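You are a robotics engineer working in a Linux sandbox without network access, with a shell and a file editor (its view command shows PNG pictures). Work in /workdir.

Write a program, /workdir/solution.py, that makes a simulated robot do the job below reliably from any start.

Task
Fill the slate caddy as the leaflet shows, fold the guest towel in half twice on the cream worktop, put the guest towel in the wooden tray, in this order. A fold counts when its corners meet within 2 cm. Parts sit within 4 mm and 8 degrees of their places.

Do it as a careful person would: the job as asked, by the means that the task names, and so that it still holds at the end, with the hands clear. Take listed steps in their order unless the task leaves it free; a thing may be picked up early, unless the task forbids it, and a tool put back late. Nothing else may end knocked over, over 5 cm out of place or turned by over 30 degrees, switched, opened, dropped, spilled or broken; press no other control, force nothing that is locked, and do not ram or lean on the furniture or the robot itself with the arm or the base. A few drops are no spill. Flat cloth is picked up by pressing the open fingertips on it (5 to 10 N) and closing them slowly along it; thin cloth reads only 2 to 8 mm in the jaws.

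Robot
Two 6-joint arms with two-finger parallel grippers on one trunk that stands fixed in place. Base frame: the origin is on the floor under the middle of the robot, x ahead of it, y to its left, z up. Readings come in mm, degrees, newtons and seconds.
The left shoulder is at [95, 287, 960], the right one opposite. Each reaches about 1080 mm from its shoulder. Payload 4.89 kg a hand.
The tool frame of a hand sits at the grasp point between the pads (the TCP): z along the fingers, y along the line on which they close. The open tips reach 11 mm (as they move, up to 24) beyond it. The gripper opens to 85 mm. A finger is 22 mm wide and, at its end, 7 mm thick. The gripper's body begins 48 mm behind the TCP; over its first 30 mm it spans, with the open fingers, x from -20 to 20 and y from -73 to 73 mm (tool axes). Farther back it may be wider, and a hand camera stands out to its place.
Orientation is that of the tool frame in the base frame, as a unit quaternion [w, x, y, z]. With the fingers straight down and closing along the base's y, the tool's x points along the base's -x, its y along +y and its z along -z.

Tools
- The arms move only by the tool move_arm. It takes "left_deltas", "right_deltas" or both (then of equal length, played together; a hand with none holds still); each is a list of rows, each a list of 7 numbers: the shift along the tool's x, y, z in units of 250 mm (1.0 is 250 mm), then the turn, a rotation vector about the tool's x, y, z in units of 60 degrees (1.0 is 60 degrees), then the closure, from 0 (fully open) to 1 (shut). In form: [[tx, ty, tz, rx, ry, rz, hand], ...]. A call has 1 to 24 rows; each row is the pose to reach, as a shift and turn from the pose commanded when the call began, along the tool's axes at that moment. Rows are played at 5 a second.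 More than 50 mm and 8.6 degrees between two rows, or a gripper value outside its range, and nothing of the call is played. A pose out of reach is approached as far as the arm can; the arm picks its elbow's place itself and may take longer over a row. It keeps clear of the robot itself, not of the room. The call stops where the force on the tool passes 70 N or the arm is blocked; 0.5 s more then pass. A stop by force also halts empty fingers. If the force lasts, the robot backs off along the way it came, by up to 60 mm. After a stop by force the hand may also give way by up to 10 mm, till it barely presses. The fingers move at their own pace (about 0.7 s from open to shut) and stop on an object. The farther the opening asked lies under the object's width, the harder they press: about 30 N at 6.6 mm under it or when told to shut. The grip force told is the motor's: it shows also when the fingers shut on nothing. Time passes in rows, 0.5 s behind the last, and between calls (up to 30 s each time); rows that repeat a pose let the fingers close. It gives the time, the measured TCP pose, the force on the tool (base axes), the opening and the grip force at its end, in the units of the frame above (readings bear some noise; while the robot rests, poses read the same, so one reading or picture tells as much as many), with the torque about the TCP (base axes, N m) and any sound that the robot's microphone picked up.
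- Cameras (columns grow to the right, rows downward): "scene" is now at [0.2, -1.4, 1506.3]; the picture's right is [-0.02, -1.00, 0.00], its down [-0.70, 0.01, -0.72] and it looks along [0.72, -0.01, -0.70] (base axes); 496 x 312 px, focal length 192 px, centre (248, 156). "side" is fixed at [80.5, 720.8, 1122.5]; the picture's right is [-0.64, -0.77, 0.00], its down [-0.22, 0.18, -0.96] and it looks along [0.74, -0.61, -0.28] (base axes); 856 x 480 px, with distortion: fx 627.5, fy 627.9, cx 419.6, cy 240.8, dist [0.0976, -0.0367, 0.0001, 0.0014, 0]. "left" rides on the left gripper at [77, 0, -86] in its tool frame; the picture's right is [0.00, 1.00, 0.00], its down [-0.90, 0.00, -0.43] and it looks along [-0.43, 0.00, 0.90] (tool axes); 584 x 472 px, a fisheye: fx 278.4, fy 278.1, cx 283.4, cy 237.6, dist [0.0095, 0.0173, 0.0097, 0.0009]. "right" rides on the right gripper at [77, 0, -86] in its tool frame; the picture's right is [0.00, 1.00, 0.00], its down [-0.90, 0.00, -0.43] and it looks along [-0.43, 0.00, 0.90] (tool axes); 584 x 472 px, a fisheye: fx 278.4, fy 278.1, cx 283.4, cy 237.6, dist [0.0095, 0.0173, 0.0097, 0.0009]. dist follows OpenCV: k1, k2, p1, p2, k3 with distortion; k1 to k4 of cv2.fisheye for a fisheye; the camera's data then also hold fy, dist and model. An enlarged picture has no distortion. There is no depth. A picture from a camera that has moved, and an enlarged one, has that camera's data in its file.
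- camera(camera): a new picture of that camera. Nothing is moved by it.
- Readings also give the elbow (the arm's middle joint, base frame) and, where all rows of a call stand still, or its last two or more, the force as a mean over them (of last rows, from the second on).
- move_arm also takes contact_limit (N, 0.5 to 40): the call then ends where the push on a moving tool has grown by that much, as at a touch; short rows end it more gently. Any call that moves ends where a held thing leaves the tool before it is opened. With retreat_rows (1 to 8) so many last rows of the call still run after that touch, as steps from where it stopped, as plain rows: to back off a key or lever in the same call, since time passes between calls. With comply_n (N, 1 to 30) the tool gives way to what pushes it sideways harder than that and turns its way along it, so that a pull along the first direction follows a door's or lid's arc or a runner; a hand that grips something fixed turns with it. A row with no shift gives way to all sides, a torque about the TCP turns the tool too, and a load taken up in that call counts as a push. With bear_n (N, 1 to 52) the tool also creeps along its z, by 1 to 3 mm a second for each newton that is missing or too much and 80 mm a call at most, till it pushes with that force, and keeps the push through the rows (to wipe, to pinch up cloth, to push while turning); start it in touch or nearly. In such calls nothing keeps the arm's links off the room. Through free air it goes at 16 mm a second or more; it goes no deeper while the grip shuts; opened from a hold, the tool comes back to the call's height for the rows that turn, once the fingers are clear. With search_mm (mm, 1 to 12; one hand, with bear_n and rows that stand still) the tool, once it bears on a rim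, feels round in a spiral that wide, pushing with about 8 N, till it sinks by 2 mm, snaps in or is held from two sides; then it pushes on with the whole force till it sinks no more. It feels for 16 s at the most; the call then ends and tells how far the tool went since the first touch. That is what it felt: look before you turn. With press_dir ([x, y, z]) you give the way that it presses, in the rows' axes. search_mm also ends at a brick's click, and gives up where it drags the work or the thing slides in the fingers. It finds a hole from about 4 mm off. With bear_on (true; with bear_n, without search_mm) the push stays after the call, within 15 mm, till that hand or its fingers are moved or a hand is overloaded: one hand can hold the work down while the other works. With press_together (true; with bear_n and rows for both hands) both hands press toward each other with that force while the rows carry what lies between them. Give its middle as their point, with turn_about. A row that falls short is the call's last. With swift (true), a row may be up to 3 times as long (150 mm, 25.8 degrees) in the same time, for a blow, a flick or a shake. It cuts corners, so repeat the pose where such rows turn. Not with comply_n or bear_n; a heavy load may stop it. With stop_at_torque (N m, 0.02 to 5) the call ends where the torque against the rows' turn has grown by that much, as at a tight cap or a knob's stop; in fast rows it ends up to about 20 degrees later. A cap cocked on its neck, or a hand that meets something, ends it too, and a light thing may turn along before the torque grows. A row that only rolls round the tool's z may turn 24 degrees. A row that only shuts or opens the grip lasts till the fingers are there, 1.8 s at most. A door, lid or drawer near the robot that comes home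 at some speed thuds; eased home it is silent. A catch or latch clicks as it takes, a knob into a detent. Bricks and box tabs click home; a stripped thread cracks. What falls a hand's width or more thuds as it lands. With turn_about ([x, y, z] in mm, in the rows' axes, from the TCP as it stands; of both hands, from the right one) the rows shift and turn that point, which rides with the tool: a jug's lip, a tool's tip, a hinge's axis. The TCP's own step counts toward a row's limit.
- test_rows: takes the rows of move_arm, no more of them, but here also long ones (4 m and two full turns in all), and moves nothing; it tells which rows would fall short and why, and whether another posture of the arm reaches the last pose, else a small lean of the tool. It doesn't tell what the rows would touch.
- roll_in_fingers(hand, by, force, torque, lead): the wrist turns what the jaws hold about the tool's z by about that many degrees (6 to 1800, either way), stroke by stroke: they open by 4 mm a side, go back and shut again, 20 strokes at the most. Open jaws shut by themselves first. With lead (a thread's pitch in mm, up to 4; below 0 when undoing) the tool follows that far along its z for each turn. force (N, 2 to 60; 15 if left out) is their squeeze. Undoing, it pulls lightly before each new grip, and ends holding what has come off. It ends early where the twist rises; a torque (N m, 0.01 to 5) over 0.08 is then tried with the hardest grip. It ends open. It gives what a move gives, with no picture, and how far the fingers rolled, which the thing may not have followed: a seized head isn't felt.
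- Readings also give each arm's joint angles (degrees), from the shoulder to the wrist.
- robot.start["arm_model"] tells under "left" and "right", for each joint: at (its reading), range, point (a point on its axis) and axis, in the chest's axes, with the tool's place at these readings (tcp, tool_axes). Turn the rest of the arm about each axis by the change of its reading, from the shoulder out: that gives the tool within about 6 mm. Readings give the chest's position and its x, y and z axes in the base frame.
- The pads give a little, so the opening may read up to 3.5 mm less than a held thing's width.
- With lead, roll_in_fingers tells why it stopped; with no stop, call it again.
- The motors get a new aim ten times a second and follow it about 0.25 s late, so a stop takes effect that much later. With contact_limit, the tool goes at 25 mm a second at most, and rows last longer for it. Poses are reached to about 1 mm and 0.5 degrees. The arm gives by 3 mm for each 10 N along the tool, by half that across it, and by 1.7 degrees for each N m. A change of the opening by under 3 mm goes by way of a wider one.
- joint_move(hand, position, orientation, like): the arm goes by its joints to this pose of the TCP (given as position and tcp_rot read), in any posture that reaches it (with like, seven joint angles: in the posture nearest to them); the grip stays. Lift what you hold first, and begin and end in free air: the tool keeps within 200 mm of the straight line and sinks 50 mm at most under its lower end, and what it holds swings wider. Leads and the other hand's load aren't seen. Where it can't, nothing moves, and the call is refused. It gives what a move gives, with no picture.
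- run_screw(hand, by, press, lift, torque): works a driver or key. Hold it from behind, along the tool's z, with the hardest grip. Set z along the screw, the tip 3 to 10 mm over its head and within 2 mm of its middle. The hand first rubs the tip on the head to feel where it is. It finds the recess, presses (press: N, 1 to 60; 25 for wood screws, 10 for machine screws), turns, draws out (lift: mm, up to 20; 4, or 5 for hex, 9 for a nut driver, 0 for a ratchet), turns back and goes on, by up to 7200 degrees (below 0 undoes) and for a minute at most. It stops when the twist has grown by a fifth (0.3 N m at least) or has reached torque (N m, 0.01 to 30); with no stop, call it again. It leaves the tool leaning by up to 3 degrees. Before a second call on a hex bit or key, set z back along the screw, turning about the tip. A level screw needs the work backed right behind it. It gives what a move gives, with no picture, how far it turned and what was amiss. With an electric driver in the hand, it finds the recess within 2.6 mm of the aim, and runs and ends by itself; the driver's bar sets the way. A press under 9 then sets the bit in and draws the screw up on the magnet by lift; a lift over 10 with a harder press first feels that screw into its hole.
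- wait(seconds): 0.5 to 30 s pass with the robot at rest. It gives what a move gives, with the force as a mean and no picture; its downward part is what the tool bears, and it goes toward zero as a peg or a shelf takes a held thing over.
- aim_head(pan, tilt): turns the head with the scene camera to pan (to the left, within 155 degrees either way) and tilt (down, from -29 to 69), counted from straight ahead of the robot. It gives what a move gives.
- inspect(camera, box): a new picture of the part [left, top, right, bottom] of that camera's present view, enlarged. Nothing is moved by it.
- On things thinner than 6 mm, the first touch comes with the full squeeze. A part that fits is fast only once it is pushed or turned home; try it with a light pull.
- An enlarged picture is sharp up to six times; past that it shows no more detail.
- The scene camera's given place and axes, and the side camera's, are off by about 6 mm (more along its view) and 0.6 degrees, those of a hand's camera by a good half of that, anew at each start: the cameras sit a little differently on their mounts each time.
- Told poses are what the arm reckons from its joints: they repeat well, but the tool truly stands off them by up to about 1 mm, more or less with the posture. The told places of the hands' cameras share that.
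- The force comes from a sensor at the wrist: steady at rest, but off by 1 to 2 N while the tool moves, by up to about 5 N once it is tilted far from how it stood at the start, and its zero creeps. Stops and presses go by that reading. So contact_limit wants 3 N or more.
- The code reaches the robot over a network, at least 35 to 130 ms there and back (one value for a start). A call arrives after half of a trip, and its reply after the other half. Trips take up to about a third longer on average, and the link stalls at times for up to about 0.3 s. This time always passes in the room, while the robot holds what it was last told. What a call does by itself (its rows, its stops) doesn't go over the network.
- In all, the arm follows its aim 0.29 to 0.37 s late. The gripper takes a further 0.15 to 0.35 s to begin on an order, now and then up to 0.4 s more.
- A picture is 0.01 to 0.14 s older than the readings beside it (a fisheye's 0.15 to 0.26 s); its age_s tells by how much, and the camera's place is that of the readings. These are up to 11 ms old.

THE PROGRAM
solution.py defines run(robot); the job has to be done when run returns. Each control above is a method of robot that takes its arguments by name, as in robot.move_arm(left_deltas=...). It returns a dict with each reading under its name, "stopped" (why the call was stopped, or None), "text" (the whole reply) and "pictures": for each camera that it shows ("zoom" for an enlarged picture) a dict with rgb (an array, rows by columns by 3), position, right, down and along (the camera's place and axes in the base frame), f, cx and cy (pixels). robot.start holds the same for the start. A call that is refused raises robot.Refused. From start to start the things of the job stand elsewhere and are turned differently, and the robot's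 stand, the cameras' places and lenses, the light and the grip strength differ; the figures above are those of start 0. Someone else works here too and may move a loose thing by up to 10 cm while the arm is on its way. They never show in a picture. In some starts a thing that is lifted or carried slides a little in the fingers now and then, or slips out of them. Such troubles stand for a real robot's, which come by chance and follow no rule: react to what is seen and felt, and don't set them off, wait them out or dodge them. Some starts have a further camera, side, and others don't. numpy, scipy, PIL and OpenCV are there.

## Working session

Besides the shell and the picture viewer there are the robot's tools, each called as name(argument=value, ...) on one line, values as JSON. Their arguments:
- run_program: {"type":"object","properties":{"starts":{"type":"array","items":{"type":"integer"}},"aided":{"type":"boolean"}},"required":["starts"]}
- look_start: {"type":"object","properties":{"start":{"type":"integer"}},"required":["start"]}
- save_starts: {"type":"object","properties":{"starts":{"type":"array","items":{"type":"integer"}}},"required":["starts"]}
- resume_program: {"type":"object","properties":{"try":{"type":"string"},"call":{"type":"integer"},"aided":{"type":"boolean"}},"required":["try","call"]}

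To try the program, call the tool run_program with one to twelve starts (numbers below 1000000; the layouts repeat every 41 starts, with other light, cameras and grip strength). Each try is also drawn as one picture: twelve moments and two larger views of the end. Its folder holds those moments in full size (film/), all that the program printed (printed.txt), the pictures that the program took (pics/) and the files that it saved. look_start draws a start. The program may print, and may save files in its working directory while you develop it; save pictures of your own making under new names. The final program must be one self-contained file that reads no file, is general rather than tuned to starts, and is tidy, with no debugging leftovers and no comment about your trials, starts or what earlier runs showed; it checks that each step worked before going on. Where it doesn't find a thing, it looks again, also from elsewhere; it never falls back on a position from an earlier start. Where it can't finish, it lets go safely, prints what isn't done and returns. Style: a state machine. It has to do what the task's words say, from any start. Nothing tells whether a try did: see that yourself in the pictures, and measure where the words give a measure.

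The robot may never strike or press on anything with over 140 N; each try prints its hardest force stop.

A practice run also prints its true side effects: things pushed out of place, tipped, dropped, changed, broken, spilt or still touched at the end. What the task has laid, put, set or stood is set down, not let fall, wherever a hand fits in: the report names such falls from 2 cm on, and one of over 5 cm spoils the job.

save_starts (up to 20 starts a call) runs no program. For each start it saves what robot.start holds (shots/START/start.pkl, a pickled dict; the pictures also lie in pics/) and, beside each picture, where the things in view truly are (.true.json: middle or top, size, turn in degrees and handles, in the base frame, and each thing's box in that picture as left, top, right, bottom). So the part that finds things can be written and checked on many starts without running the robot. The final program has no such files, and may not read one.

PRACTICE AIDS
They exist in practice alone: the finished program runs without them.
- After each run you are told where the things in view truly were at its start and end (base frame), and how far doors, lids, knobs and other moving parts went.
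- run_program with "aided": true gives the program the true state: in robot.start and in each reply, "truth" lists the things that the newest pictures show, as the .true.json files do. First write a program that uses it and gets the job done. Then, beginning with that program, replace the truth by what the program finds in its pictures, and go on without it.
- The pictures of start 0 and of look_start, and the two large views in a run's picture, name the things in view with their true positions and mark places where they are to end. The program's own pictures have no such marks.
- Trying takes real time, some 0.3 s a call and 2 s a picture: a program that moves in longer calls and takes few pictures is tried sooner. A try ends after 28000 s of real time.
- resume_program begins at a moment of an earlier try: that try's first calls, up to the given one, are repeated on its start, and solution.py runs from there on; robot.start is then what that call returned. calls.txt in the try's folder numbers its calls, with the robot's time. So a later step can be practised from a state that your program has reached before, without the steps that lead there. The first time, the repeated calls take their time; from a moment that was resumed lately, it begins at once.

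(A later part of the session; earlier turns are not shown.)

```bash
cd /workdir && cat dev/g_caddy.py
```

```text
# ----------------------------------------------------------------------------
# States: surveying the worktop and filling the caddy
# ----------------------------------------------------------------------------

PARK = {"left": Pose([300, 740, 1060], 50), "right": Pose([330, -660, 1060], -30)}
FILLER = "left"


class Scene:
    """What is known of the things, and the means to learn more and to move."""

    def __init__(self, robot):
        self.robot, self.arms = robot, Arms(robot)
        self.eyes = Eyes(robot, self.arms)
        self.caddy, self.tray, self.leaflet, self.worktop = Caddy(), Tray(), Leaflet(), Worktop()
        self.parts = [Thing("dental kit", (18, 30, 85), 0.5), Thing("soap", (24, 46, 60), 1.5),
                      *map(Bottle, ("shower gel", "lotion", "conditioner", "shampoo"))]
        self.seated = []
        self.cloth = np.zeros((1, 3))

    def things(self, *but):
        """The rigid things whose places are known."""
        return [thing for thing in (self.caddy, self.tray, self.leaflet, *self.parts)
                if thing.p is not None and thing not in but]

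    def seat(self, part):
        """Where the part's foot belongs."""
        return self.caddy.world(self.caddy.seat(self.parts.index(part)))

    def settle_seated(self):
        self.caddy.fill({self.parts.index(part): part for part in self.seated})
        for part in self.seated:
            part.p, part.R = self.seat(part), self.caddy.R

    def track_caddy(self, views):
        """Seeks the caddy in views that show most of it."""
        trust = track(views, self.caddy, self.things(*self.seated))
        self.settle_seated()
        note('track caddy',trust,S.err(self.caddy)) #dev
        return trust > SURE

    def follow_caddy(self, view):
        """Measures the caddy in a close view. Returns whether it is still about where it was."""
        before = self.caddy.p, self.caddy.R
        trust = follow([view], self.caddy, self.things(*self.seated), least=0.1)
        note(' caddy',trust,'moved',dist(before[0],self.caddy.p),S.err(self.caddy)) #dev
        if trust < 0.88:
            self.caddy.p, self.caddy.R = before
        self.settle_seated()
        return trust >= 0.88

    def travel(self, goals, z=TRAVEL_Z, **options):
        """Moves hands to their goals over the tops of the things, and lets them come to rest."""
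        ways = {}
        for hand, goal in goals.items():
            now = self.arms.aim[hand]
            ways[hand] = [within_reach(hand, pose.lifted(max(pose.p[2], z))) for pose in (now, goal)] + [goal]
        stopped = self.arms.move(ways, hold=2, **options)
        if stopped:
            raise Trouble(stopped)

    def park(self, *hands):
        self.travel({hand: PARK[hand].but(gap=self.arms.aim[hand].gap) for hand in hands or HANDS}, z=1000)


class Survey(Scene):
    def survey(self):
        """Finds the caddy and the tray with the head."""
        self.park()
        self.eyes.aim_head(pan=0, tilt=42)
        view = self.eyes.worktop()
        self.eyes.area = worktop_area(view)
        for thing in (self.caddy, self.tray):
            trust = find([view], thing, self.things())
            note('coarse',thing.name,trust,S.err(thing)) #dev
            if trust < 0.35:
                thing.p = None
                self.look_around(thing)
        return self.calibrate_hands

    def look_around(self, thing):
        """Seeks a thing with the hands' cameras, from one place after another."""
        for hand, x, y, yaw in (("left", 760, 480, 0), ("left", 760, 220, 0), ("right", 760, -60, 0),
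                                ("right", 760, -360, 0), ("left", 800, 330, 70), ("left", 800, 400, -70)):
            self.park(*(other for other in HANDS if other != hand))
            self.travel({hand: within_reach(hand, Pose([x, y, 1000], yaw))})
            before = thing.p, thing.R
            trust = find([self.eyes.hand(hand)], thing, self.things())
            note('look_around',thing.name,trust,S.err(thing)) #dev
            if trust > SURE:
                return
            thing.p, thing.R = before
        thing.p = None
        raise Trouble(f"the {thing.name} is nowhere to be seen")

    def calibrate_hands(self):
        """Learns how each hand's camera sits from several views of the caddy or the tray."""
        targets = {"left": self.caddy, "right": self.tray}
        views = {hand: [] for hand in HANDS}
        for dx, dy, z, yaw in ((-10, 0, 1000, 0), (-20, -30, 910, -80), (-10, 0, 930, 0), (-20, 30, 910, 80)):
            self.travel({hand: within_reach(hand, Pose(at(thing.middle[:2] + (dx, dy), z), yaw))
                         for hand, thing in targets.items()}, z=z)
            for hand, thing in targets.items():
                views[hand].append(self.eyes.hand(hand))
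                if len(views[hand]) == 1:
                    find(views[hand], thing, self.things())
        for hand, thing in targets.items():
            camera, slide = self.eyes.cameras[hand], slider(thing)

            def place(x):
                slide(x[:3])
                camera.error = x[3:]

            _, matches = fit([(view, thing) for view in views[hand]], place, [4, 4, 1] + [4] * 3 + [0.4] * 3,
                          (12, 7, 4, 2, 1.5, 1.5))
            note('cal',hand,camera.error,[m.support() for m in matches],S.err(thing)) #dev
            if min(match.support() for match in matches) < LIKELY:
                camera.error = np.zeros(6)
                return self.survey
        self.measure_front(views["left"][:1] + views["right"])
        return self.calibrate_head

    def measure_front(self, views):
        """Finds the worktop's front edge, which shows against the floor from above."""
        def support(x):
            self.worktop.put_front(x)
            return sum(Match(view, self.worktop, 1.5).support() for view in views)

        rough = max(np.arange(-25.0, 60.0, 1.5) + self.eyes.area[0, 0], key=support)
        fit([(view, self.worktop) for view in views], lambda x: self.worktop.put_front(rough + x[0]), [3.0], (2, 1.5))
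        self.eyes.area = np.array([[self.worktop.front, self.eyes.area[0, 1]], self.eyes.area[1]])
        note('front',self.worktop.front) #dev

    def calibrate_head(self):
        """Learns how the head's camera sits from what the hands have measured."""
        self.park()
        view, camera = self.eyes.worktop(), self.eyes.cameras["scene"]
        known = (self.caddy, self.tray)
        places = [(thing.p, thing.R) for thing in known]
        for thing in known:
            find([view], thing, [], thing.R[:, 0])
        seen = view.project(np.vstack([thing.world(thing.inside()) for thing in known]))
        for thing, place in zip(known, places):
            thing.p, thing.R = place
        points, spread = np.vstack([thing.world(thing.inside()) for thing in known]), np.repeat([7.0, 0.6], 3)

        def misfit(x):
            camera.error = x
            return np.r_[(view.project(points) - seen).ravel() / 4, x / spread]

        rough = least_squares(misfit, np.zeros(6)).x
        _, matches = fit([(view, thing) for thing in (*known, self.worktop)],
                      lambda x: setattr(camera, "error", rough + x), spread, (6, 4, 2, 1.5, 1.5))
        note('cal head',camera.error,[m.support() for m in matches]) #dev
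        if min(match.support() for match in matches[:2]) < LIKELY:
            camera.error = np.zeros(6)
            return self.survey
        self.read_leaflet(view)
        self.note_parts(view)
        return self.choose_part

    def read_leaflet(self, view):
        """Puts the bottles in the order that the leaflet's strip shows, counted from the slots."""
        if find([view], self.leaflet, self.things()) < 0.4:
            self.look_around(self.leaflet)
        close = self.eyes.zoom(self.leaflet.world(self.leaflet.on_sheet(-60, 80)), 420)
        trust = track([close], self.leaflet, self.things())
        around = 7.5 * heading(np.arange(0, 360, 20))
        rings = [self.leaflet.world(self.leaflet.on_sheet(y + around[0], 50.5 + around[1])) for y in Leaflet.RINGS]
        tints = [unit(close.sample(close.project(points), close.tints)[:, :2].mean(axis=0)) for points in rings]
        self.parts[2:] = max(permutations(self.parts[2:]), key=lambda order: sum(
            unit(TINTS[part.name]) @ tint for part, tint in zip(order, tints)))
        note('leaflet',trust,S.err(self.leaflet),[p.name for p in self.parts[2:]],[unit(TINTS[p.name])@t for p,t in zip(self.parts[2:],tints)]) #dev

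    def note_parts(self, view):
        """Updates the places of the cloth and of the parts that are not in the caddy; the pale soap comes last."""
        for pixels in patches(view.coloured("towel") & view.work_area)[:1]:
            self.cloth = view.on_level(pixels[::20], TABLE_Z + 15)
        for part in sorted(self.parts, key=lambda part: part.name == "soap"):
            if part not in self.seated:
                trust = track([view], part, self.things())
                note(' part',part.name,trust,S.err(part)) #dev
                if trust < LIKELY:
                    part.p = None


class Filling(Survey):
    RIM = 20.0
    grip = axes = spot = None

    @property
    def part(self):
        """The part whose turn it is."""
        return next((part for part in self.parts if part not in self.seated), None)

    def take_stock(self):
        """Looks over the whole worktop again."""
        self.park()
        view = self.eyes.worktop()
        S.keep('stock',view) #dev
        if not self.track_caddy([view]):
            self.look_around(self.caddy)
            self.settle_seated()
        self.note_parts(view)
        return self.choose_part

    def choose_part(self):
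        if self.part is None:
            return self.check_caddy
        if self.part.p is None:
            self.look_around(self.part)
        return self.pick_part

    def plan(self):
        """Chooses a grip that takes the part to its seat or, failing that, to a spot from which to take it anew."""
        part, others = self.part, self.things(self.part)
        cost, self.grip, axes = plan_grip(FILLER, part, self.seat(part), like_axes(part, self.caddy.R), others)
        if self.grip is None:
            spot, ways = self.free_spot()
            cost, self.grip, axes = min((plan_grip(FILLER, part, spot, ways, others, flat) for flat in (False, True)),
                                        key=lambda plan: plan[0])
            note('via spot',spot) #dev
        if self.grip is None:
            raise Trouble(f"there is no way to take the {part.name}")
        pose = self.grip.hand_pose(FILLER, part.p, axes)
        note('plan',part.name,cost,'lean',pose.lean,'yaw',pose.yaw) #dev
        return pose

    def free_spot(self):
        """A spot on the bare worktop, in easy reach and far from the things, and the ways to stand there."""
        (front, _), (_, left) = self.eyes.area
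        spots = np.mgrid[front + 70:840:15, 50:left - 80:15, TABLE_Z:TABLE_Z + 1].reshape(3, -1).T
        room = np.min([thing.room(spots) for thing in self.things(self.part)]
                      + [cdist(spots, self.cloth).min(axis=1)], axis=0)
        spot = spots[np.argmax(np.minimum(room, 110) - 0.05 * np.abs(spots[:, 0] - 740))]
        return spot, [spin(outward(FILLER, spot) + yaw) for yaw in range(0, 360, 30)]

    def hover(self):
        """Brings the hand over the part till a picture from there shows it in place. Returns the pose to grip it."""
        part = self.part
        for _ in range(4):
            self.travel({FILLER: self.plan().moved(UP * HOVER)})
            view, planned = self.eyes.hand(FILLER), part.middle
            trust = track([view], part, self.things())
            note('hover',trust,'moved',dist(part.middle,planned),S.err(part)); S.keep('hover '+part.name,view,trust<0.85 or dist(part.middle,planned)>10) #dev
            if trust < LIKELY:
                break
            if dist(part.middle, planned) < 10:
                pose, now = self.plan(), self.arms.aim[FILLER]
                if dist(pose.p[:2], now.p[:2]) < 10 and abs(pose.yaw - now.yaw) < 35:
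                    return pose
        part.p = None
        return None

    def pick_part(self):
        arms, pose = self.arms, self.hover()
        if pose is None:
            return self.take_stock
        arms.move({FILLER: [pose.moved(UP * 70), pose.moved(UP * 58)]})
        if arms.move({FILLER: pose}, contact_limit=4):
            note('pick touched',arms.aim[FILLER].p-pose.p,S.err(self.part)) #dev
            arms.move({FILLER: pose.moved(UP * HOVER)})
            return self.take_stock
        arms.move({FILLER: pose.but(gap=0)})
        note('closed',arms.width(FILLER),arms.force(FILLER),'off',arms.aim[FILLER].p-pose.p,S.err(self.part)) #dev
        if not self.holding():
            arms.move({FILLER: pose})
            arms.move({FILLER: pose.moved(UP * HOVER)})
            return self.take_stock
        stopped = arms.move({FILLER: [pose.but(gap=0).moved(UP * rise) for rise in (8, HOVER)]}, step=30, hold=1)
        return self.carry_part if self.holding() and not stopped else self.recover_part

    def holding(self):
        return -5 < self.arms.width(FILLER) - self.grip.width < 2.5

    def carried_to(self, p, R):
        return self.grip.hand_pose(FILLER, p, R).but(gap=0)

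    def over_seat(self, height):
        return self.carried_to(self.seat(self.part) + UP * height, self.caddy.R @ self.axes)

    def height_over_seat(self):
        self.grip.carry(self.part, self.arms.measured(FILLER))
        return self.part.p[2] - self.seat(self.part)[2]

    def carry_part(self):
        """Takes the held part over its seat, if the grip allows it to go in."""
        part = self.part
        _, R = best_axes(FILLER, self.grip, self.seat(part), like_axes(part, self.caddy.R), self.things(part))
        if R is None:
            return self.stand_part
        self.axes = self.caddy.R.T @ R
        self.travel({FILLER: within_reach(FILLER, self.over_seat(100))})
        return self.insert_part

    def check_grip(self, view, may_slide=True):
        """Measures how the part lies between the fingers, where it may have slid and turned."""
        part, grip, pose = self.part, self.grip, self.arms.measured(FILLER)
        p, R = grip.p, grip.R
        ways = np.array([np.cross([0, 1, 0], R[:, 2]), [0, 1, 0], R[:, 2]])

        def place(x):
            swing = turn([0, x[3], 0])
            grip.p, grip.R = swing @ (p + x[:3] @ ways), swing @ R
            grip.carry(part, pose)

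        x, (match,) = refit([(view, part)], place, (2.0, 0.3, 0.001, 3.0), self.things())
        best = (match.snugness() + 0.08, match.support(), x)
        for slide in (-3.0, -8.0, -15.0) if may_slide else ():
            start = np.array([0, 0, slide, 0])
            x, (match,) = refit([(view, part)], lambda x: place(start + x), (3.0, 0.5, 4.0, 6.0), self.things())
            if slide + x[2] < -1.5 and match.snugness() > best[0]:
                best = (match.snugness(), match.support(), start + x)
        place(best[2])
        note(' in hand',best[2],best[1],best[0],'err',S.err(part)) #dev
        return best[1] > 0.5

    def line_up(self, may_slide=True):
        """Measures the caddy and the held part. Returns the state that deals with what is amiss, or None."""
        if not self.holding():
            return self.recover_part
        self.grip.carry(self.part, self.arms.measured(FILLER))
        view = self.eyes.hand(FILLER)
        S.keep('insert '+self.part.name,view,True) #dev
        if not self.check_grip(view, may_slide):
            return self.stand_part
        return None if self.follow_caddy(view) else self.seek_caddy

    def seek_caddy(self):
        """Takes the held part out of the head's view and finds the caddy again."""
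        (front, _), (_, left) = self.eyes.area
        now = self.arms.aim[FILLER]
        aside = Pose([front + 90, min(left - 70, 620), TRAVEL_Z], 0, (0, 0), now.gap)
        self.travel({FILLER: aside})
        self.grip.carry(self.part, self.arms.measured(FILLER))
        view = self.eyes.worktop()
        S.keep('seek caddy',view) #dev
        if not self.holding():
            return self.recover_part
        return self.carry_part if self.track_caddy([view]) else self.stand_part

    def insert_part(self):
        """Lines the part up by eye and lowers it; from the rim it lines it up anew, and at last it feels its way."""
        arms = self.arms
        for height in (self.RIM + 14, self.RIM + 3):
            remedy = self.line_up()
            if remedy:
                return remedy
            arms.move({FILLER: self.over_seat(height)}, step=25, hold=2)
        for attempt in range(3):
            arms.move({FILLER: self.over_seat(-7)}, contact_limit=5)
            if attempt and self.height_over_seat() > 7:
                press = (arms.aim[FILLER].R.T @ -UP).tolist()
                arms.move({FILLER: arms.aim[FILLER]}, rows=3, bear_n=8, search_mm=4, press_dir=press)
            height = self.height_over_seat()
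            note('down',self.part.p-self.seat(self.part),arms.force(FILLER),S.err(self.part)) #dev
            if height < 7 or not self.holding():
                return self.release_part
            on_rim = abs(height - self.RIM) < 6
            if on_rim:
                self.grip.p = self.grip.p + self.grip.R[:, 2] * (self.RIM - 0.3 - height)
            remedy = self.line_up(may_slide=not on_rim)
            arms.move({FILLER: arms.aim[FILLER].moved(UP * (self.RIM + 3 - min(height, self.RIM)))})
            if remedy:
                return remedy
            arms.move({FILLER: self.over_seat(self.RIM + 3)}, hold=2)
        return self.stand_part

    def let_go(self):
        pose = self.arms.aim[FILLER].but(gap=min(self.grip.width + 14, FULL_OPENING))
        self.arms.move({FILLER: pose})
        self.arms.move({FILLER: pose.moved(UP * 45)}, step=30)
        self.arms.move({FILLER: within_reach(FILLER, pose.moved(UP * HOVER))}, hold=2)

    def is_seated(self, view, part):
        """Whether the view shows the part upright in its seat."""
        seat, R = self.seat(part), self.caddy.R

        def place(x):
            part.p, part.R = seat + x[:3], turn([x[3], x[4], 0]) @ R

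        x, matches = refit([(view, part)], place, (0.5, 0.5, 3.0, 1.0, 1.0), self.things())
        note(' seated?',part.name,x,matches[0].support(),matches[0].share_in_view,likeness(view,part,self.things()),S.err(part)) #dev
        return (matches[0].support() > LIKELY and likeness(view, part, self.things()) > 0.25
                and np.linalg.norm(x[:3]) < 4.5 and np.hypot(*x[3:]) < 6)

    def release_part(self):
        part = self.part
        self.let_go()
        self.seated.append(part)
        self.settle_seated()
        view = self.eyes.hand(FILLER)
        S.keep('seated '+part.name,view,True) #dev
        self.follow_caddy(view)
        good = self.is_seated(view, part)
        if not good:
            self.seated.remove(part)
            part.p = None
        self.settle_seated()
        return self.choose_part if good else self.take_stock

    def stand_part(self):
        """Stands the part on a free spot, to take it anew."""
        part, (spot, ways) = self.part, self.free_spot()
        _, R = best_axes(FILLER, self.grip, spot, ways, self.things(part))
        if R is None:
            raise Trouble(f"there is no way to put the {part.name} down")
        self.travel({FILLER: self.carried_to(spot + UP * 60, R)})
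        if not self.holding():
            return self.recover_part
        self.check_grip(self.eyes.hand(FILLER))
        self.arms.move({FILLER: self.carried_to(spot + UP * 35, R)})
        self.arms.move({FILLER: self.carried_to(spot - UP * 10, R)}, contact_limit=4)
        part.rest(spot[:2], R)
        self.let_go()
        return self.take_stock

    def recover_part(self):
        """Goes on after a mishap: with the part if it is still held, else by looking for it."""
        self.arms.wait(1.0)
        now = self.arms.aim[FILLER]
        note('RECOVER',self.arms.width(FILLER),self.part and S.err(self.part)) #dev
        self.arms.move({FILLER: within_reach(FILLER, now.lifted(max(now.p[2], 880)))}, step=25)
        return self.carry_part if self.grip and self.holding() and now.gap == 0 else self.take_stock

    def check_caddy(self):
        self.park()
        view = self.eyes.worktop(); S.keep('final',view) #dev
        self.track_caddy([view]) #dev
        for part in self.parts: self.is_seated(view, part); self.settle_seated() #dev
        return None
```

```bash
cd /workdir && cat dev/d_find.py | sed -n 120,215p; cat dev/f_grip.py | head -60; cat dev/e12.py dev/e14.py dev/x_fold.py; cat dev/hang.py dev/mont.py dev/vv.py dev/odd.sh
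```

```text
def find(views, thing, others, way=None):
    """Seeks the thing all over the views and leaves it at the best place. Returns how sure that is, up to 1."""
    best, sure = (0.0, thing.p, thing.R), 0.0
    for view in views:
        _, thing.p, thing.R = best
        for places in guesses(view, thing, others, way):
            for xy, R in places:
                thing.rest(xy, R)
                trust = follow(views, thing, others, fit, least=0.5)
                merit = trust * (1.0 if thing.standing else 0.85)
                if merit > best[0]:
                    best, sure = (merit, thing.p, thing.R), trust
            if sure > 0.85:
                break
    _, thing.p, thing.R = best
    return sure


def track(views, thing, others):
    """Fits the thing where it was or, if it is not there, seeks it. Returns how sure its place is."""
    before = thing.p, thing.R
    best = (follow(views, thing, others, least=0.4) if thing.p is not None else 0.0, thing.p, thing.R)
    if best[0] < (0.93 if thing.large else SURE):
        thing.p, thing.R = before
        trust = find(views, thing, others, thing.R[:, 0] if thing.large and thing.p is not None else None)
        if trust > best[0] + 0.02:
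            best = (trust, thing.p, thing.R)
    thing.p, thing.R = best[1:] if best[0] >= LIKELY else before
    return best[0]


def worktop_area(view):
    """The corners of the part of the worktop that is within the work area."""
    grid = np.mgrid[500:1000:2, WORK_AREA[0, 1]:WORK_AREA[1, 1]:2, TABLE_Z:TABLE_Z + 1][..., 0].transpose(1, 2, 0)
    pixels = view.project(grid)
    bare = view.shows(pixels) & (view.sample(pixels, view.coloured("worktop").astype(np.float32)) > 0.5)
    cells = patches(grown(grown(bare, -3), 3), join=0)
    if not cells or len(cells[0]) < 40000:
        raise Trouble("the worktop is not in view")
    x, y = grid[cells[0][:, 1], cells[0][:, 0], :2].T
    return np.array([[np.percentile(x, 1.5) - 5, y.min()], [WORK_AREA[1, 0], y.max()]])


def mosaic(pictures):
    """Joins enlarged pictures that were taken from one place."""
    scale = np.array([pictures[0]["f"] / picture["f"] for picture in pictures])
    corners = -scale[:, None] * [(picture["cx"], picture["cy"]) for picture in pictures]
    sizes = scale[:, None] * [picture["rgb"].shape[1::-1] for picture in pictures]
    low = corners.min(axis=0)
    size = np.floor((corners + sizes).max(axis=0) - low).astype(int)
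    rgb = np.zeros((size[1], size[0], 3), np.uint8)
    for picture, k, corner in zip(pictures, scale, corners):
        shift = corner - low + (k - 1) / 2
        cv2.warpAffine(picture["rgb"], np.array([[k, 0, shift[0]], [0, k, shift[1]]]), tuple(size), rgb,
                       cv2.INTER_NEAREST if k == 1 and not np.any(shift % 1) else cv2.INTER_LINEAR, cv2.BORDER_TRANSPARENT)
    return dict(pictures[0], rgb=rgb, cx=-low[0], cy=-low[1])


class Eyes:
    """Takes pictures as views."""

    def __init__(self, robot, arms):
        self.robot, self.arms = robot, arms
        self.cameras = {name: Camera() for name in ("scene", *HANDS)}
        self.wide, self.area = None, WORK_AREA

    def view(self, camera, picture):
        screens = [Limbs(hand, self.arms.measured(hand)) for hand in HANDS]
        return View(self.cameras[camera], picture, screens, self.area)

    def hand(self, hand):
        return self.view(hand, self.robot.camera(camera=hand)["pictures"][hand])

    def aim_head(self, pan, tilt):
        self.robot.aim_head(pan=pan, tilt=tilt)
        self.wide = self.view("scene", self.robot.camera(camera="scene")["pictures"]["scene"])

    def enlarge(self, middle, width):
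        size = self.wide.size * min(1.0, max(width / self.wide.size[0], 1 / 6))
        low = np.clip(middle - size / 2, 0, self.wide.size - size).astype(int)
        box = [*low.tolist(), *(low + size.astype(int)).tolist()]
        return self.robot.inspect(camera="scene", box=box)["pictures"]["zoom"]

    def zoom(self, p, width):
        """The head's view of a place, so many mm wide."""
        depth = (p - self.wide.origin) @ self.wide.axes[:, 2]
        return self.view("scene", self.enlarge(self.wide.project(p), width * self.wide.focal[0] / depth))

    def worktop(self):
        """The head's view of the whole work area."""
        width = 0.62 * self.wide.focal[0]
        right, left = (self.wide.project([700.0, y, TABLE_Z + 40]) for y in WORK_AREA[:, 1])
        row = self.wide.project([830.0, 0.0, TABLE_Z + 20])[1]
        columns = np.linspace(left[0] + width / 2, right[0] - width / 2, int((right[0] - left[0]) / (width - 4)) + 1)
        return self.view("scene", mosaic([self.enlarge(np.array([column, row]), width) for column in columns]))


# ----------------------------------------------------------------------------
# Choosing how to hold a part
# ----------------------------------------------------------------------------

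HOVER = 85.0
TRAVEL_Z = 925.0


def hand_points(pose):
    """Points on the outside of the fingers, the gripper's body and its camera."""
    half = pose.gap / 2
    points = [(a * wide, side * (half + b * thick), z)
              for z, wide, thick in ((tip_length(pose.gap), 11, 7), (8, 11, 8), (-4, 11, 10), (-16, 11, 16),
                                     (-30, 14, 26), (-48, 20, 33))
              for a in (-1, 0, 1) for b in (0, 0.5, 1) for side in (-1, 1)]
    points += [(x, y, z) for x in (-20, 20) for y in range(-60, 61, 20) for z in (-48, -75)]
    points += [(*(42 * heading(angle)), z) for angle in range(0, 360, 30) for z in (-90, -130, -170)]
    points += [CAMERA_ON_HAND + (x, y, z) for x in (-20, 0, 20) for y in (-20, 0, 20) for z in (-20, 8)]
    return np.array(points) @ pose.R.T + pose.p


def room_for(pose, things):
    """The least distance from the hand to the worktop and to these things."""
    points = hand_points(pose)
    return min([points[:, 2].min() - TABLE_Z] + [thing.room(points).min() for thing in things])


class Grip:
    """How a part lies in the hand: its foot p and its axes R in the tool's frame."""

    def __init__(self, part, height, pitch, flat=False):
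        self.R = (spin(90 * flat) @ turn([0, pitch, 0]) @ FINGERS_DOWN).T
        self.p = -self.R @ (UP * height)
        self.width = part.size[0 if flat else 1]

    def hand_pose(self, hand, p, R):
        """The pose at which the hand holds the part with its foot at p and with the axes R."""
        tool = R @ self.R.T
        pose = Pose.from_matrix(p - tool @ self.p, tool, min(self.width + 17, FULL_OPENING))
        return pose.but(yaw=unwound(hand, pose.p, pose.yaw))

    def carry(self, part, pose):
        part.p, part.R = pose.p + pose.R @ self.p, pose.R @ self.R


def like_axes(part, R):
    """The axes that leave the part looking as it does with R."""
    return [R @ spin(twist) for twist in range(0, 360, 15 if isinstance(part, Bottle) else 180)]


def best_axes(hand, grip, p, choices, things):
    """Of these axes for a part at p, those at which the hand is most at ease: (cost, axes)."""
    best = (np.inf, None)
    for R in choices:
        pose = grip.hand_pose(hand, p, R)
        cost = np.linalg.norm(pose.lean) / 8 + (abs(pose.yaw - outward(hand, pose.p)) / 100) ** 2
        if cost < best[0] and abs(pose.R[2, 1]) < 0.05 and reachable(hand, pose, pose.moved(UP * HOVER)):
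            room = min(room_for(pose.moved(UP * rise), things) for rise in (0, 20, 40))
def run(robot):
    S=Spy(robot); A=Arms(S); X=605; near,far='right','left'
    S.camera(camera='scene'); C=S.own(); S.tw()
    x=C[:,0].mean(); y=C[:,1].mean()
    P=Pose([x+100,y,830],0,gap=85)
    A.move({far:[P,P.lifted(768)],near:Pose([X-90,y-150,850],45,(60,0),gap=40)})
    A.move({far:P.lifted(745)},contact_limit=5); S.st('touch')
    for i in range(2):
        A.move({far:A.aim[far].moved([X-24-x,0,0])},step=12,bear_n=6); S.camera(camera='scene'); x=S.own()[:,0].mean(); S.st('slid'); S.tw()
        if x<X-21: break
    A.move({far:[A.aim[far].lifted(850),Pose([x+140,y+120,850],0,gap=44)]})
    mid=[x+50,y,780]
    S.camera(camera='scene'); S.tw(); C=S.own(); x=C[:,0].mean(); y=C[0][1]
    F=within_reach(far,Pose([x+186,y-15,770],0,(0,-3),gap=44)); N=Pose([X-28,y-14,743],90,(90,0),gap=44)
    print(reachable(near,N),clearance(F,N))
    A.move({near:[N.moved([-60,0,0]),N]})
    N=N.but(gap=0); A.move({near:N}); S.snap('clamp',N.p,100,('side',))
    F=epinch(A,S,far,F,10,5,'far',790)
    S.snap('pinched',mid,220,('side','scene')); C=S.own(); yr=C[3][1]
    def arc(angles):
        out={near:[],far:[]}
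        for a in np.radians(angles):
            ye=yr+14; r=(N.p[1]-ye)/2
            out[near].append(N.but(p=[N.p[0],ye+r+r*np.cos(a),743+100*np.sin(a)+20*a/np.pi],yaw=90-np.degrees(a)))
            ye=yr+32; r=(F.p[1]-ye)/2
            out[far].append(F.but(p=[F.p[0],ye+r+r*np.cos(a),775+85*np.sin(a)+25*a/np.pi],lean=(0,0)))
        return out
    A.move(arc([20,45,70,90]),step=20); S.snap('top',mid,220,('side',))
    A.move(arc([110,135,160,180]),step=20); S.snap('down',mid,220,('side','scene')); S.camera(camera=near)
    A.move({far:A.aim[far].but(gap=36)})
    A.move({far:[A.aim[far].moved([0,-20,10]),A.aim[far].moved([0,-35,60]),A.aim[far].moved([0,-35,140]),Pose([700,400,980],0)]},step=25)
    A.move({near:A.aim[near].but(gap=22)}); S.snap('open',mid,220,('side',))
    A.move({near:A.aim[near].moved([-60,0,0])},step=20)
    S.snap('away',mid,220,('side','scene'))
def run(robot):
    S=Spy(robot); A=Arms(S); X=605; h='right'; tray=np.array([770,-235.])
    S.camera(camera='scene'); C=S.own(); S.tw()
    y=C[:,1].mean()+20
    N=Pose([X-50,y+130,728],-90,(90,0),gap=0)
    xe=571
    N=Pose([xe-3,y,750],-90,(90,0),gap=60)
    A.move({h:[N.moved([-50,0,0]),N]})
    N=N.but(gap=0); A.move({h:N}); S.snap('clamp',N.p,130,('side',))
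    mid=[X+100,y,850]
    def q(x,yy,z,l): return N.but(p=[x,yy,z],lean=(l,0))
    A.move({h:[q(xe,y,780,80),q(xe+25,y,850,60)]},step=20); S.snap('lift',mid,220,('side',))
    A.move({h:[q(xe+90,y,920,35),q(xe+140,y,990,20)]},step=20); S.snap('hang',mid,250,('side','scene'))
    ty=tray[1]-46; mid=[tray[0],ty,820]
    A.move({h:q(tray[0]+110,ty,990,20)},step=25); A.wait(0.5)
    A.move({h:[q(tray[0]+90,ty,950,22),q(tray[0]+20,ty,900,30),q(tray[0]-45,ty,845,45)]},step=15); S.snap('half',mid,220,('scene',))
    A.move({h:[q(tray[0]-85,ty,800,52),q(tray[0]-103,ty,778,52)]},step=15); S.snap('down',mid,220,('scene',))
    A.move({h:A.aim[h].but(gap=28)}); S.snap('open',mid,220,('scene',))
    P=A.aim[h]; z=P.R[:,2]
    A.move({h:[P.moved(-z*50),Pose([500,-450,1000],0)]},step=25)
    S.snap('away',[tray[0],ty,760],200,('side','scene'))
def pinch2(A,S,spots,gap=30,press=7,z0=780,rows=4):
    tops={h:P.but(gap=gap).lifted(830) for h,P in spots.items()}
    A.move({h:[t,t.lifted(z0)] for h,t in tops.items()})
    for h in tops:
        A.move({h:tops[h].lifted(750)},contact_limit=4)
        A.move({h:A.aim[h].but(gap=0)},rows=rows,bear_n=press); S.st('pinch')
        A.move({h:tops[h].lifted(A.aim[h].p[2]+8).but(gap=0)})
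    S.st('up'); S.tw()
def epinch(A,S,hand,P,press,rows,tag,z0=785):
    top=P.lifted(max(830,z0+20))
    A.move({hand:[top,top.lifted(z0)]})
    A.move({hand:top.lifted(745)},contact_limit=4); S.st(tag+' touch')
    opt={}
    if np.linalg.norm(P.lean)>1: opt['press_dir']=(A.aim[hand].R.T@-UP).tolist()
    A.move({hand:A.aim[hand].but(gap=0)},rows=rows,bear_n=press,**opt); S.st(tag+' pinch')
    return top.but(gap=0,p=A.aim[hand].p)
def pinch_both(A,S,spots,press=10,rows=5):
    tops={h:P.lifted(840) for h,P in spots.items()}
    A.move({h:[t,t.lifted(780)] for h,t in tops.items()})
    A.move({h:t.lifted(772) for h,t in tops.items()})
    A.move({h:A.aim[h] for h in tops},rows=5,bear_n=press); S.st('bear')
    A.move({h:A.aim[h].but(gap=0) for h in tops},rows=rows,bear_n=press); S.st('pinch')
    return {h:t.but(gap=0,p=A.aim[h].p) for h,t in tops.items()}
# hang.py run_start first last [step] ...: strips of hanging views
from vv import *
rows=[]
for spec in sys.argv[1:]:
    r,a,b,*st=spec.split(':'); fs=sorted(glob.glob(f'/workdir/runs/{r}/v*.pkl')); row=[]
    D=[x for x in map(loadv,fs) if x[2]['tag']=='hang'][int(a):int(b):int(st[0]) if st else 1]
    for v,T,d in D[:13]:
        h=max(HANDS,key=lambda h:d['aim'][h]['p'][2]); top=d['aim'][h]['p']; f=unit((top-v.origin)[:2])
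        g=np.mgrid[10:-510:-1.8,130:-130:-1.8]; P=top+g[0][...,None]*UP+g[1][...,None]*at(across(f),0)
        im=v.sample(v.project(P),v.rgb); im=np.clip(im*(190/np.percentile(im,90)),0,255).astype(np.uint8)
        for i,c in enumerate(d['truth']['guest towel']['own_corners']):
            ray=np.array(c)-v.origin; q=v.origin+ray*((top-v.origin)[:2]@f)/(ray[:2]@f)-top
            cv2.circle(im,(int((130-q[:2]@across(f))/1.8),int((10-q[2])/1.8)),4,[(255,0,0),(0,255,0),(255,255,0),(255,0,255)][i],1,cv2.LINE_AA)
        row.append(im)
    rows.append(np.hstack(row+[row[0]*0]*(13-len(row))))
cv2.imwrite('/workdir/out/m.png',np.vstack(rows)[...,::-1])
import sys,glob,os
from PIL import Image,ImageDraw
# usage: mont.py dir pattern cols width [first last]
d,pat,cols,w=sys.argv[1],sys.argv[2],int(sys.argv[3]),int(sys.argv[4])
if d=='last': d=sorted(glob.glob('/workdir/runs/*'),key=os.path.getmtime)[-1]
elif not os.path.isdir(d): d=glob.glob(f'/workdir/runs/{d}*')[0]
fs=sorted(sum([glob.glob(d+'/'+p) for p in pat.split(',')],[]))
if len(sys.argv)>5: fs=fs[int(sys.argv[5]):int(sys.argv[6])]
ims=[Image.open(f).convert('RGB') for f in fs]
ims=[m.resize((w,int(m.height*w/m.width)),Image.LANCZOS) for m in ims]
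rows=[ims[i:i+cols] for i in range(0,len(ims),cols)]
H=[max(m.height for m in r) for r in rows]
W=Image.new('RGB',(w*cols,sum(H)));D=ImageDraw.Draw(W);k=0
for i,r in enumerate(rows):
    for j,m in enumerate(r):
        W.paste(m,(j*w,sum(H[:i])));D.text((j*w+3,sum(H[:i])+2),os.path.basename(fs[k])[:-4],fill=(255,0,0));k+=1
W.save('/workdir/out/m.png');print(d,len(fs),W.size)
# helpers to replay views saved by Spy.keep
import sys,time,os; sys.path.insert(0,'/workdir/dev')
from ld import *
_files=['a_base.py','b_view.py','c_shapes.py','d_find.py','f_grip.py','g_caddy.py']+sorted(os.path.basename(f) for f in glob.glob('/workdir/dev/[hi]_*.py'))
NS=load(*_files); NS['note']=lambda *a:None
globals().update(NS)
def mkthing(n):
    return {'dental kit':lambda:Thing('dental kit',(18,30,85),0.5),'soap':lambda:Thing('soap',(24,46,60),1.5),'caddy':Caddy,'tray':Tray,'leaflet':Leaflet}.get(n,lambda:Bottle(n))()
def loadv(f):
    d=pickle.load(open(f,'rb')); v=View.__new__(View); vars(v).update(d['view']); c=Camera(); c.error=d['error']; c.white=d['white']; v.camera=c
    v.smooth=cv2.GaussianBlur(v.rgb.astype(np.float32),(0,0),0.7); v.screens=[]
    for p,r in d['screens']:
        L=Limbs.__new__(Limbs); L.p,L.radii=p,r; v.screens.append(L)
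    T={}
    for n,(p,R) in d['things'].items():
        T[n]=mkthing(n); T[n].p,T[n].R=p,R
    return v,T,d
def draw(V,ths,k=2,others=None,col=(255,0,0)):
    im=cv2.resize(V.rgb,None,fx=k,fy=k,interpolation=cv2.INTER_CUBIC)
    for t in ths:
        if t.p is None: continue
        P=t.world(t.edges(t.own(V.origin))[:,:3]); H=hidden(V,P,t,others or [])
        for u,h in zip(V.project(P),H):
            if abs(u).max()<3000: cv2.circle(im,tuple(np.round(((u+0.5)*k-0.5)*16).astype(int)),12,(0,160,255) if h else col,-1,cv2.LINE_AA,4)
    return im
def dots(im,V,P,k=2,col=(255,0,0),r=3):
    for u in V.project(np.atleast_2d(P)):
        if abs(u).max()<3000: cv2.circle(im,tuple(np.round(((u+0.5)*k-0.5)*16).astype(int)),int(16*r),col,-1,cv2.LINE_AA,4)
    return im
#!/bin/bash
# unusual lines of a run's logs
for d in /workdir/runs/$1_*; do echo "== $(basename $d) $(tail -1 $d/log.txt) downs $(grep -c ' down ' $d/log.txt)"; grep -E "STATE [tls][aeot][kse][etn]|STATE stand|EXC|Trouble|Error|LOST|touched|STOP|SOUND|via spot|look_around" $d/log.txt | head -${2:-12}; done
```

```bash
cd /workdir && ls runs | tail -30; cat runs/026_start16/log.txt | cut -c1-220
```

```text
023_start5
023_start8
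024_start0
024_start1
024_start5
024_start8
025_start1
025_start10
025_start11
025_start12
025_start13
025_start16
025_start17
025_start3
025_start4
025_start5
025_start6
025_start9
026_start0
026_start1
026_start11
026_start12
026_start16
026_start17
026_start22
026_start23
026_start3
026_start4
026_start5
026_start9
[0 0s] STATE survey
[6 6s] coarse caddy 1.00 e[7.82 11.1 0.00] y0.0
[6 6s] coarse tray 1.00 @[775.7 -222.3 751.0]
[6 6s] STATE calibrate_hands
[18 23s] cal left [-1.62 -4.96 -5.95 -0.53 -0.34 -0.20] [1.00 1.00 1.00 1.00] e[-0.02 -0.81 0.00] y-0.1
[18 23s] cal right [-0.45 -2.32 -1.72 0.13 -0.02 -0.10] [1.00 1.00 1.00 1.00] e[-0.52 -0.80 0.00] y-0.1
[18 23s] front 595.4
[18 23s] STATE calibrate_head
[22 29s] cal head [6.57 -5.86 -6.24 -0.52 0.26 -0.16] [1.00 1.00 1.00]
[22 29s] STATE pick_towel
[26 31s]     towel heap [[802 131 743] [725 24 743] [711 -58 746] [847 100 744]] open 0.26 top 804.0
[28 36s] tip [712.2 -61.8 750.0] 80.7 [[709.9 -60.5 750.0] 82.7] nearest true 2.72
[31 47s] pinch l [300, 740, 1060] F[-0.1, 0.2, 0.5] w85.1 r [724, -56, 764] F[2.0, -0.2, 6.4] w3.6
[32 48s] STATE raise_towel
[33 53s] STATE seek_flap
[36 60s]   look yaw 118 holds c2@10 B r63 az17 dz-213
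[38 64s]   look yaw 90 holds c2@10 B r60 az-26 dz-213
[40 67s]   look yaw 62 holds c2@11 B r63 az-67 dz-211 B(e2 d210 a106 s-40)
[42 69s]   look yaw 62 holds c2@11 B r59 az-68 dz-212 B(e9 d227 a87 s-22)
[42 69s]    flap [21.3 -51.1 -210.6] d 217.7 doubt 12.2 dir 110.6 slope -29.0 err c1[1 -4 -2]
[45 76s]   look yaw -54 holds c2@12 B r67 az-171 dz-210
[47 81s]   look yaw 34 holds c2@10 B r55 az-89 dz-215 B(e2 d222 a77 s-11)
[49 83s]   look yaw 34 holds c2@10 B r57 az-88 dz-214 B(e2 d212 a96 s-29)
[49 83s]    flap [1.99 -57.5 -212.2] d 219.9 doubt 1.66 dir 105.4 slope -21.2 err c1[0 1 -1]
[52 90s]   look yaw -77 holds c2@11 B r69 az175 dz-211
[54 96s]   look yaw 6 holds c2@10 B r55 az-120 dz-214 B(e2 d213 a94 s-21)
[56 98s]   look yaw 6 holds c2@10 B r58 az-122 dz-212 B(e1 d207 a90 s-20)
[56 98s]    flap [-31.3 -48.2 -213.1] d 220.8 doubt 2.62 dir 70.9 slope -20.7 err c1[1 -1 1]
[58 102s]   look yaw -70 holds c2@11 B r73 az-174 dz-210 x(e107 d281 a120 s-53)
[60 104s]   look yaw -70 holds c2@12 B r69 az-177 dz-212 x(e67 d261 a90 s-49) x(e26 d187 a75 s10)
[60 104s]    flap [63.3 26.8 -269.4] d 278.0 doubt 2.56 dir -84.9 slope -49.4 err c1[-132 -31 57]
[60 104s]    flap [85.2 -10.6 -220.6] d 236.7 doubt 105.9 dir 161.1 slope -3.87 err c1[-154 7 9]
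[62 108s]   look yaw -22 holds c2@11 B r57 az-140 dz-214 B(e1 d214 a103 s-23)
[64 110s]   look yaw -22 holds c2@11 B r59 az-140 dz-214 B(e0 d198 a106 s-30)
[64 110s]    flap [-44.4 -38.0 -213.5] d 221.3 doubt 1.25 dir 54.2 slope -23.5 err c1[0 0 0]
[66 115s]   look yaw -82 holds c2@11 B r75 az175 dz-210 x(e98 d280 a112 s-52)
[68 117s]   look yaw -82 holds c2@11 B r75 az174 dz-209 x(e58 d262 a89 s-48)
[68 117s]    flap [52.9 23.3 -269.4] d 275.5 doubt 3.89 dir -81.6 slope -47.8 err c1[-127 -16 61]
[70 120s]   look yaw -50 holds c2@10 B r66 az-154 dz-212
[72 124s]   look yaw -78 holds c2@11 B r71 az180 dz-212 x(e62 d261 a98 s-48) x(e27 d182 a77 s6)
[74 126s]   look yaw -78 holds c2@11 B r72 az180 dz-211
[76 129s]   look yaw -106 holds c2@10 B r79 az162 dz-210
[78 132s]   look yaw -134 holds c2@10 B r85 az145 dz-210
[82 146s]   look yaw 170 holds c2@6 B r86 az103 dz-223 B(e1 d199 a110 s-43)
[84 149s]   look yaw 170 holds c2@6 B r91 az103 dz-221 B(e1 d222 a90 s-26)
[84 149s]    flap [-15.7 86.2 -220.6] d 237.4 doubt 4.56 dir -63.7 slope -25.1 err c1[-4 3 0]
[84 149s] STATE take_flap
[88 155s] TAKE way -65.0 w 2.90 corner in tool c1[11 0 7]
[88 155s] STATE hand_over
[93 165s]     towel handed over [[635 31 837] [669 9 1249] [647 44 1034] [733 -13 764]] open 0.13 top 1251.0
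[93 165s] STATE seek_flap
[96 171s]   look yaw -100 holds c1@13 B r46 az115 dz-225
[98 174s]   look yaw -72 holds c1@13 B r57 az-178 dz-226
[100 178s]   look yaw -44 holds c1@12 B r62 az-135 dz-226
[102 181s]   look yaw -16 holds c1@11 B r67 az-98 dz-226
[104 184s]   look yaw 12 holds c1@11 B r69 az-68 dz-227 B(e2 d226 a115 s-31)
[106 186s]   look yaw 12 holds c1@11 B r56 az-110 dz-226
[108 190s]   look yaw 40 holds c1@11 B r65 az-50 dz-227 B(e1 d236 a115 s-43)
[110 192s]   look yaw 40 holds c1@11 B r57 az-71 dz-227 B(e4 d224 a121 s-37)
[110 192s]    flap [46.5 -51.0 -226.0] d 236.3 doubt 3.57 dir 86.9 slope -38.2 err c2[-28 -3 -1]
[110 192s] STATE take_flap
[114 199s] TAKE way 85.0 w 2.90 corner in tool c2[16 0 2]
[114 199s] STATE stretch_towel
[117 208s] stretched 254 l [655, 154, 1190] F[-0.6, -0.9, 0.0] w2.9 r [655, -98, 1189] F[0.4, 1.2, -0.5] w2.9
[119 210s]     towel spread [[666 166 766] [656 172 1182] [656 -99 1188] [661 -103 773]] open 0.06 top 1188.0
[119 210s] ears [c1[1 9 -8] c2[0 -16 -3]]
[119 210s] end 662.7
```

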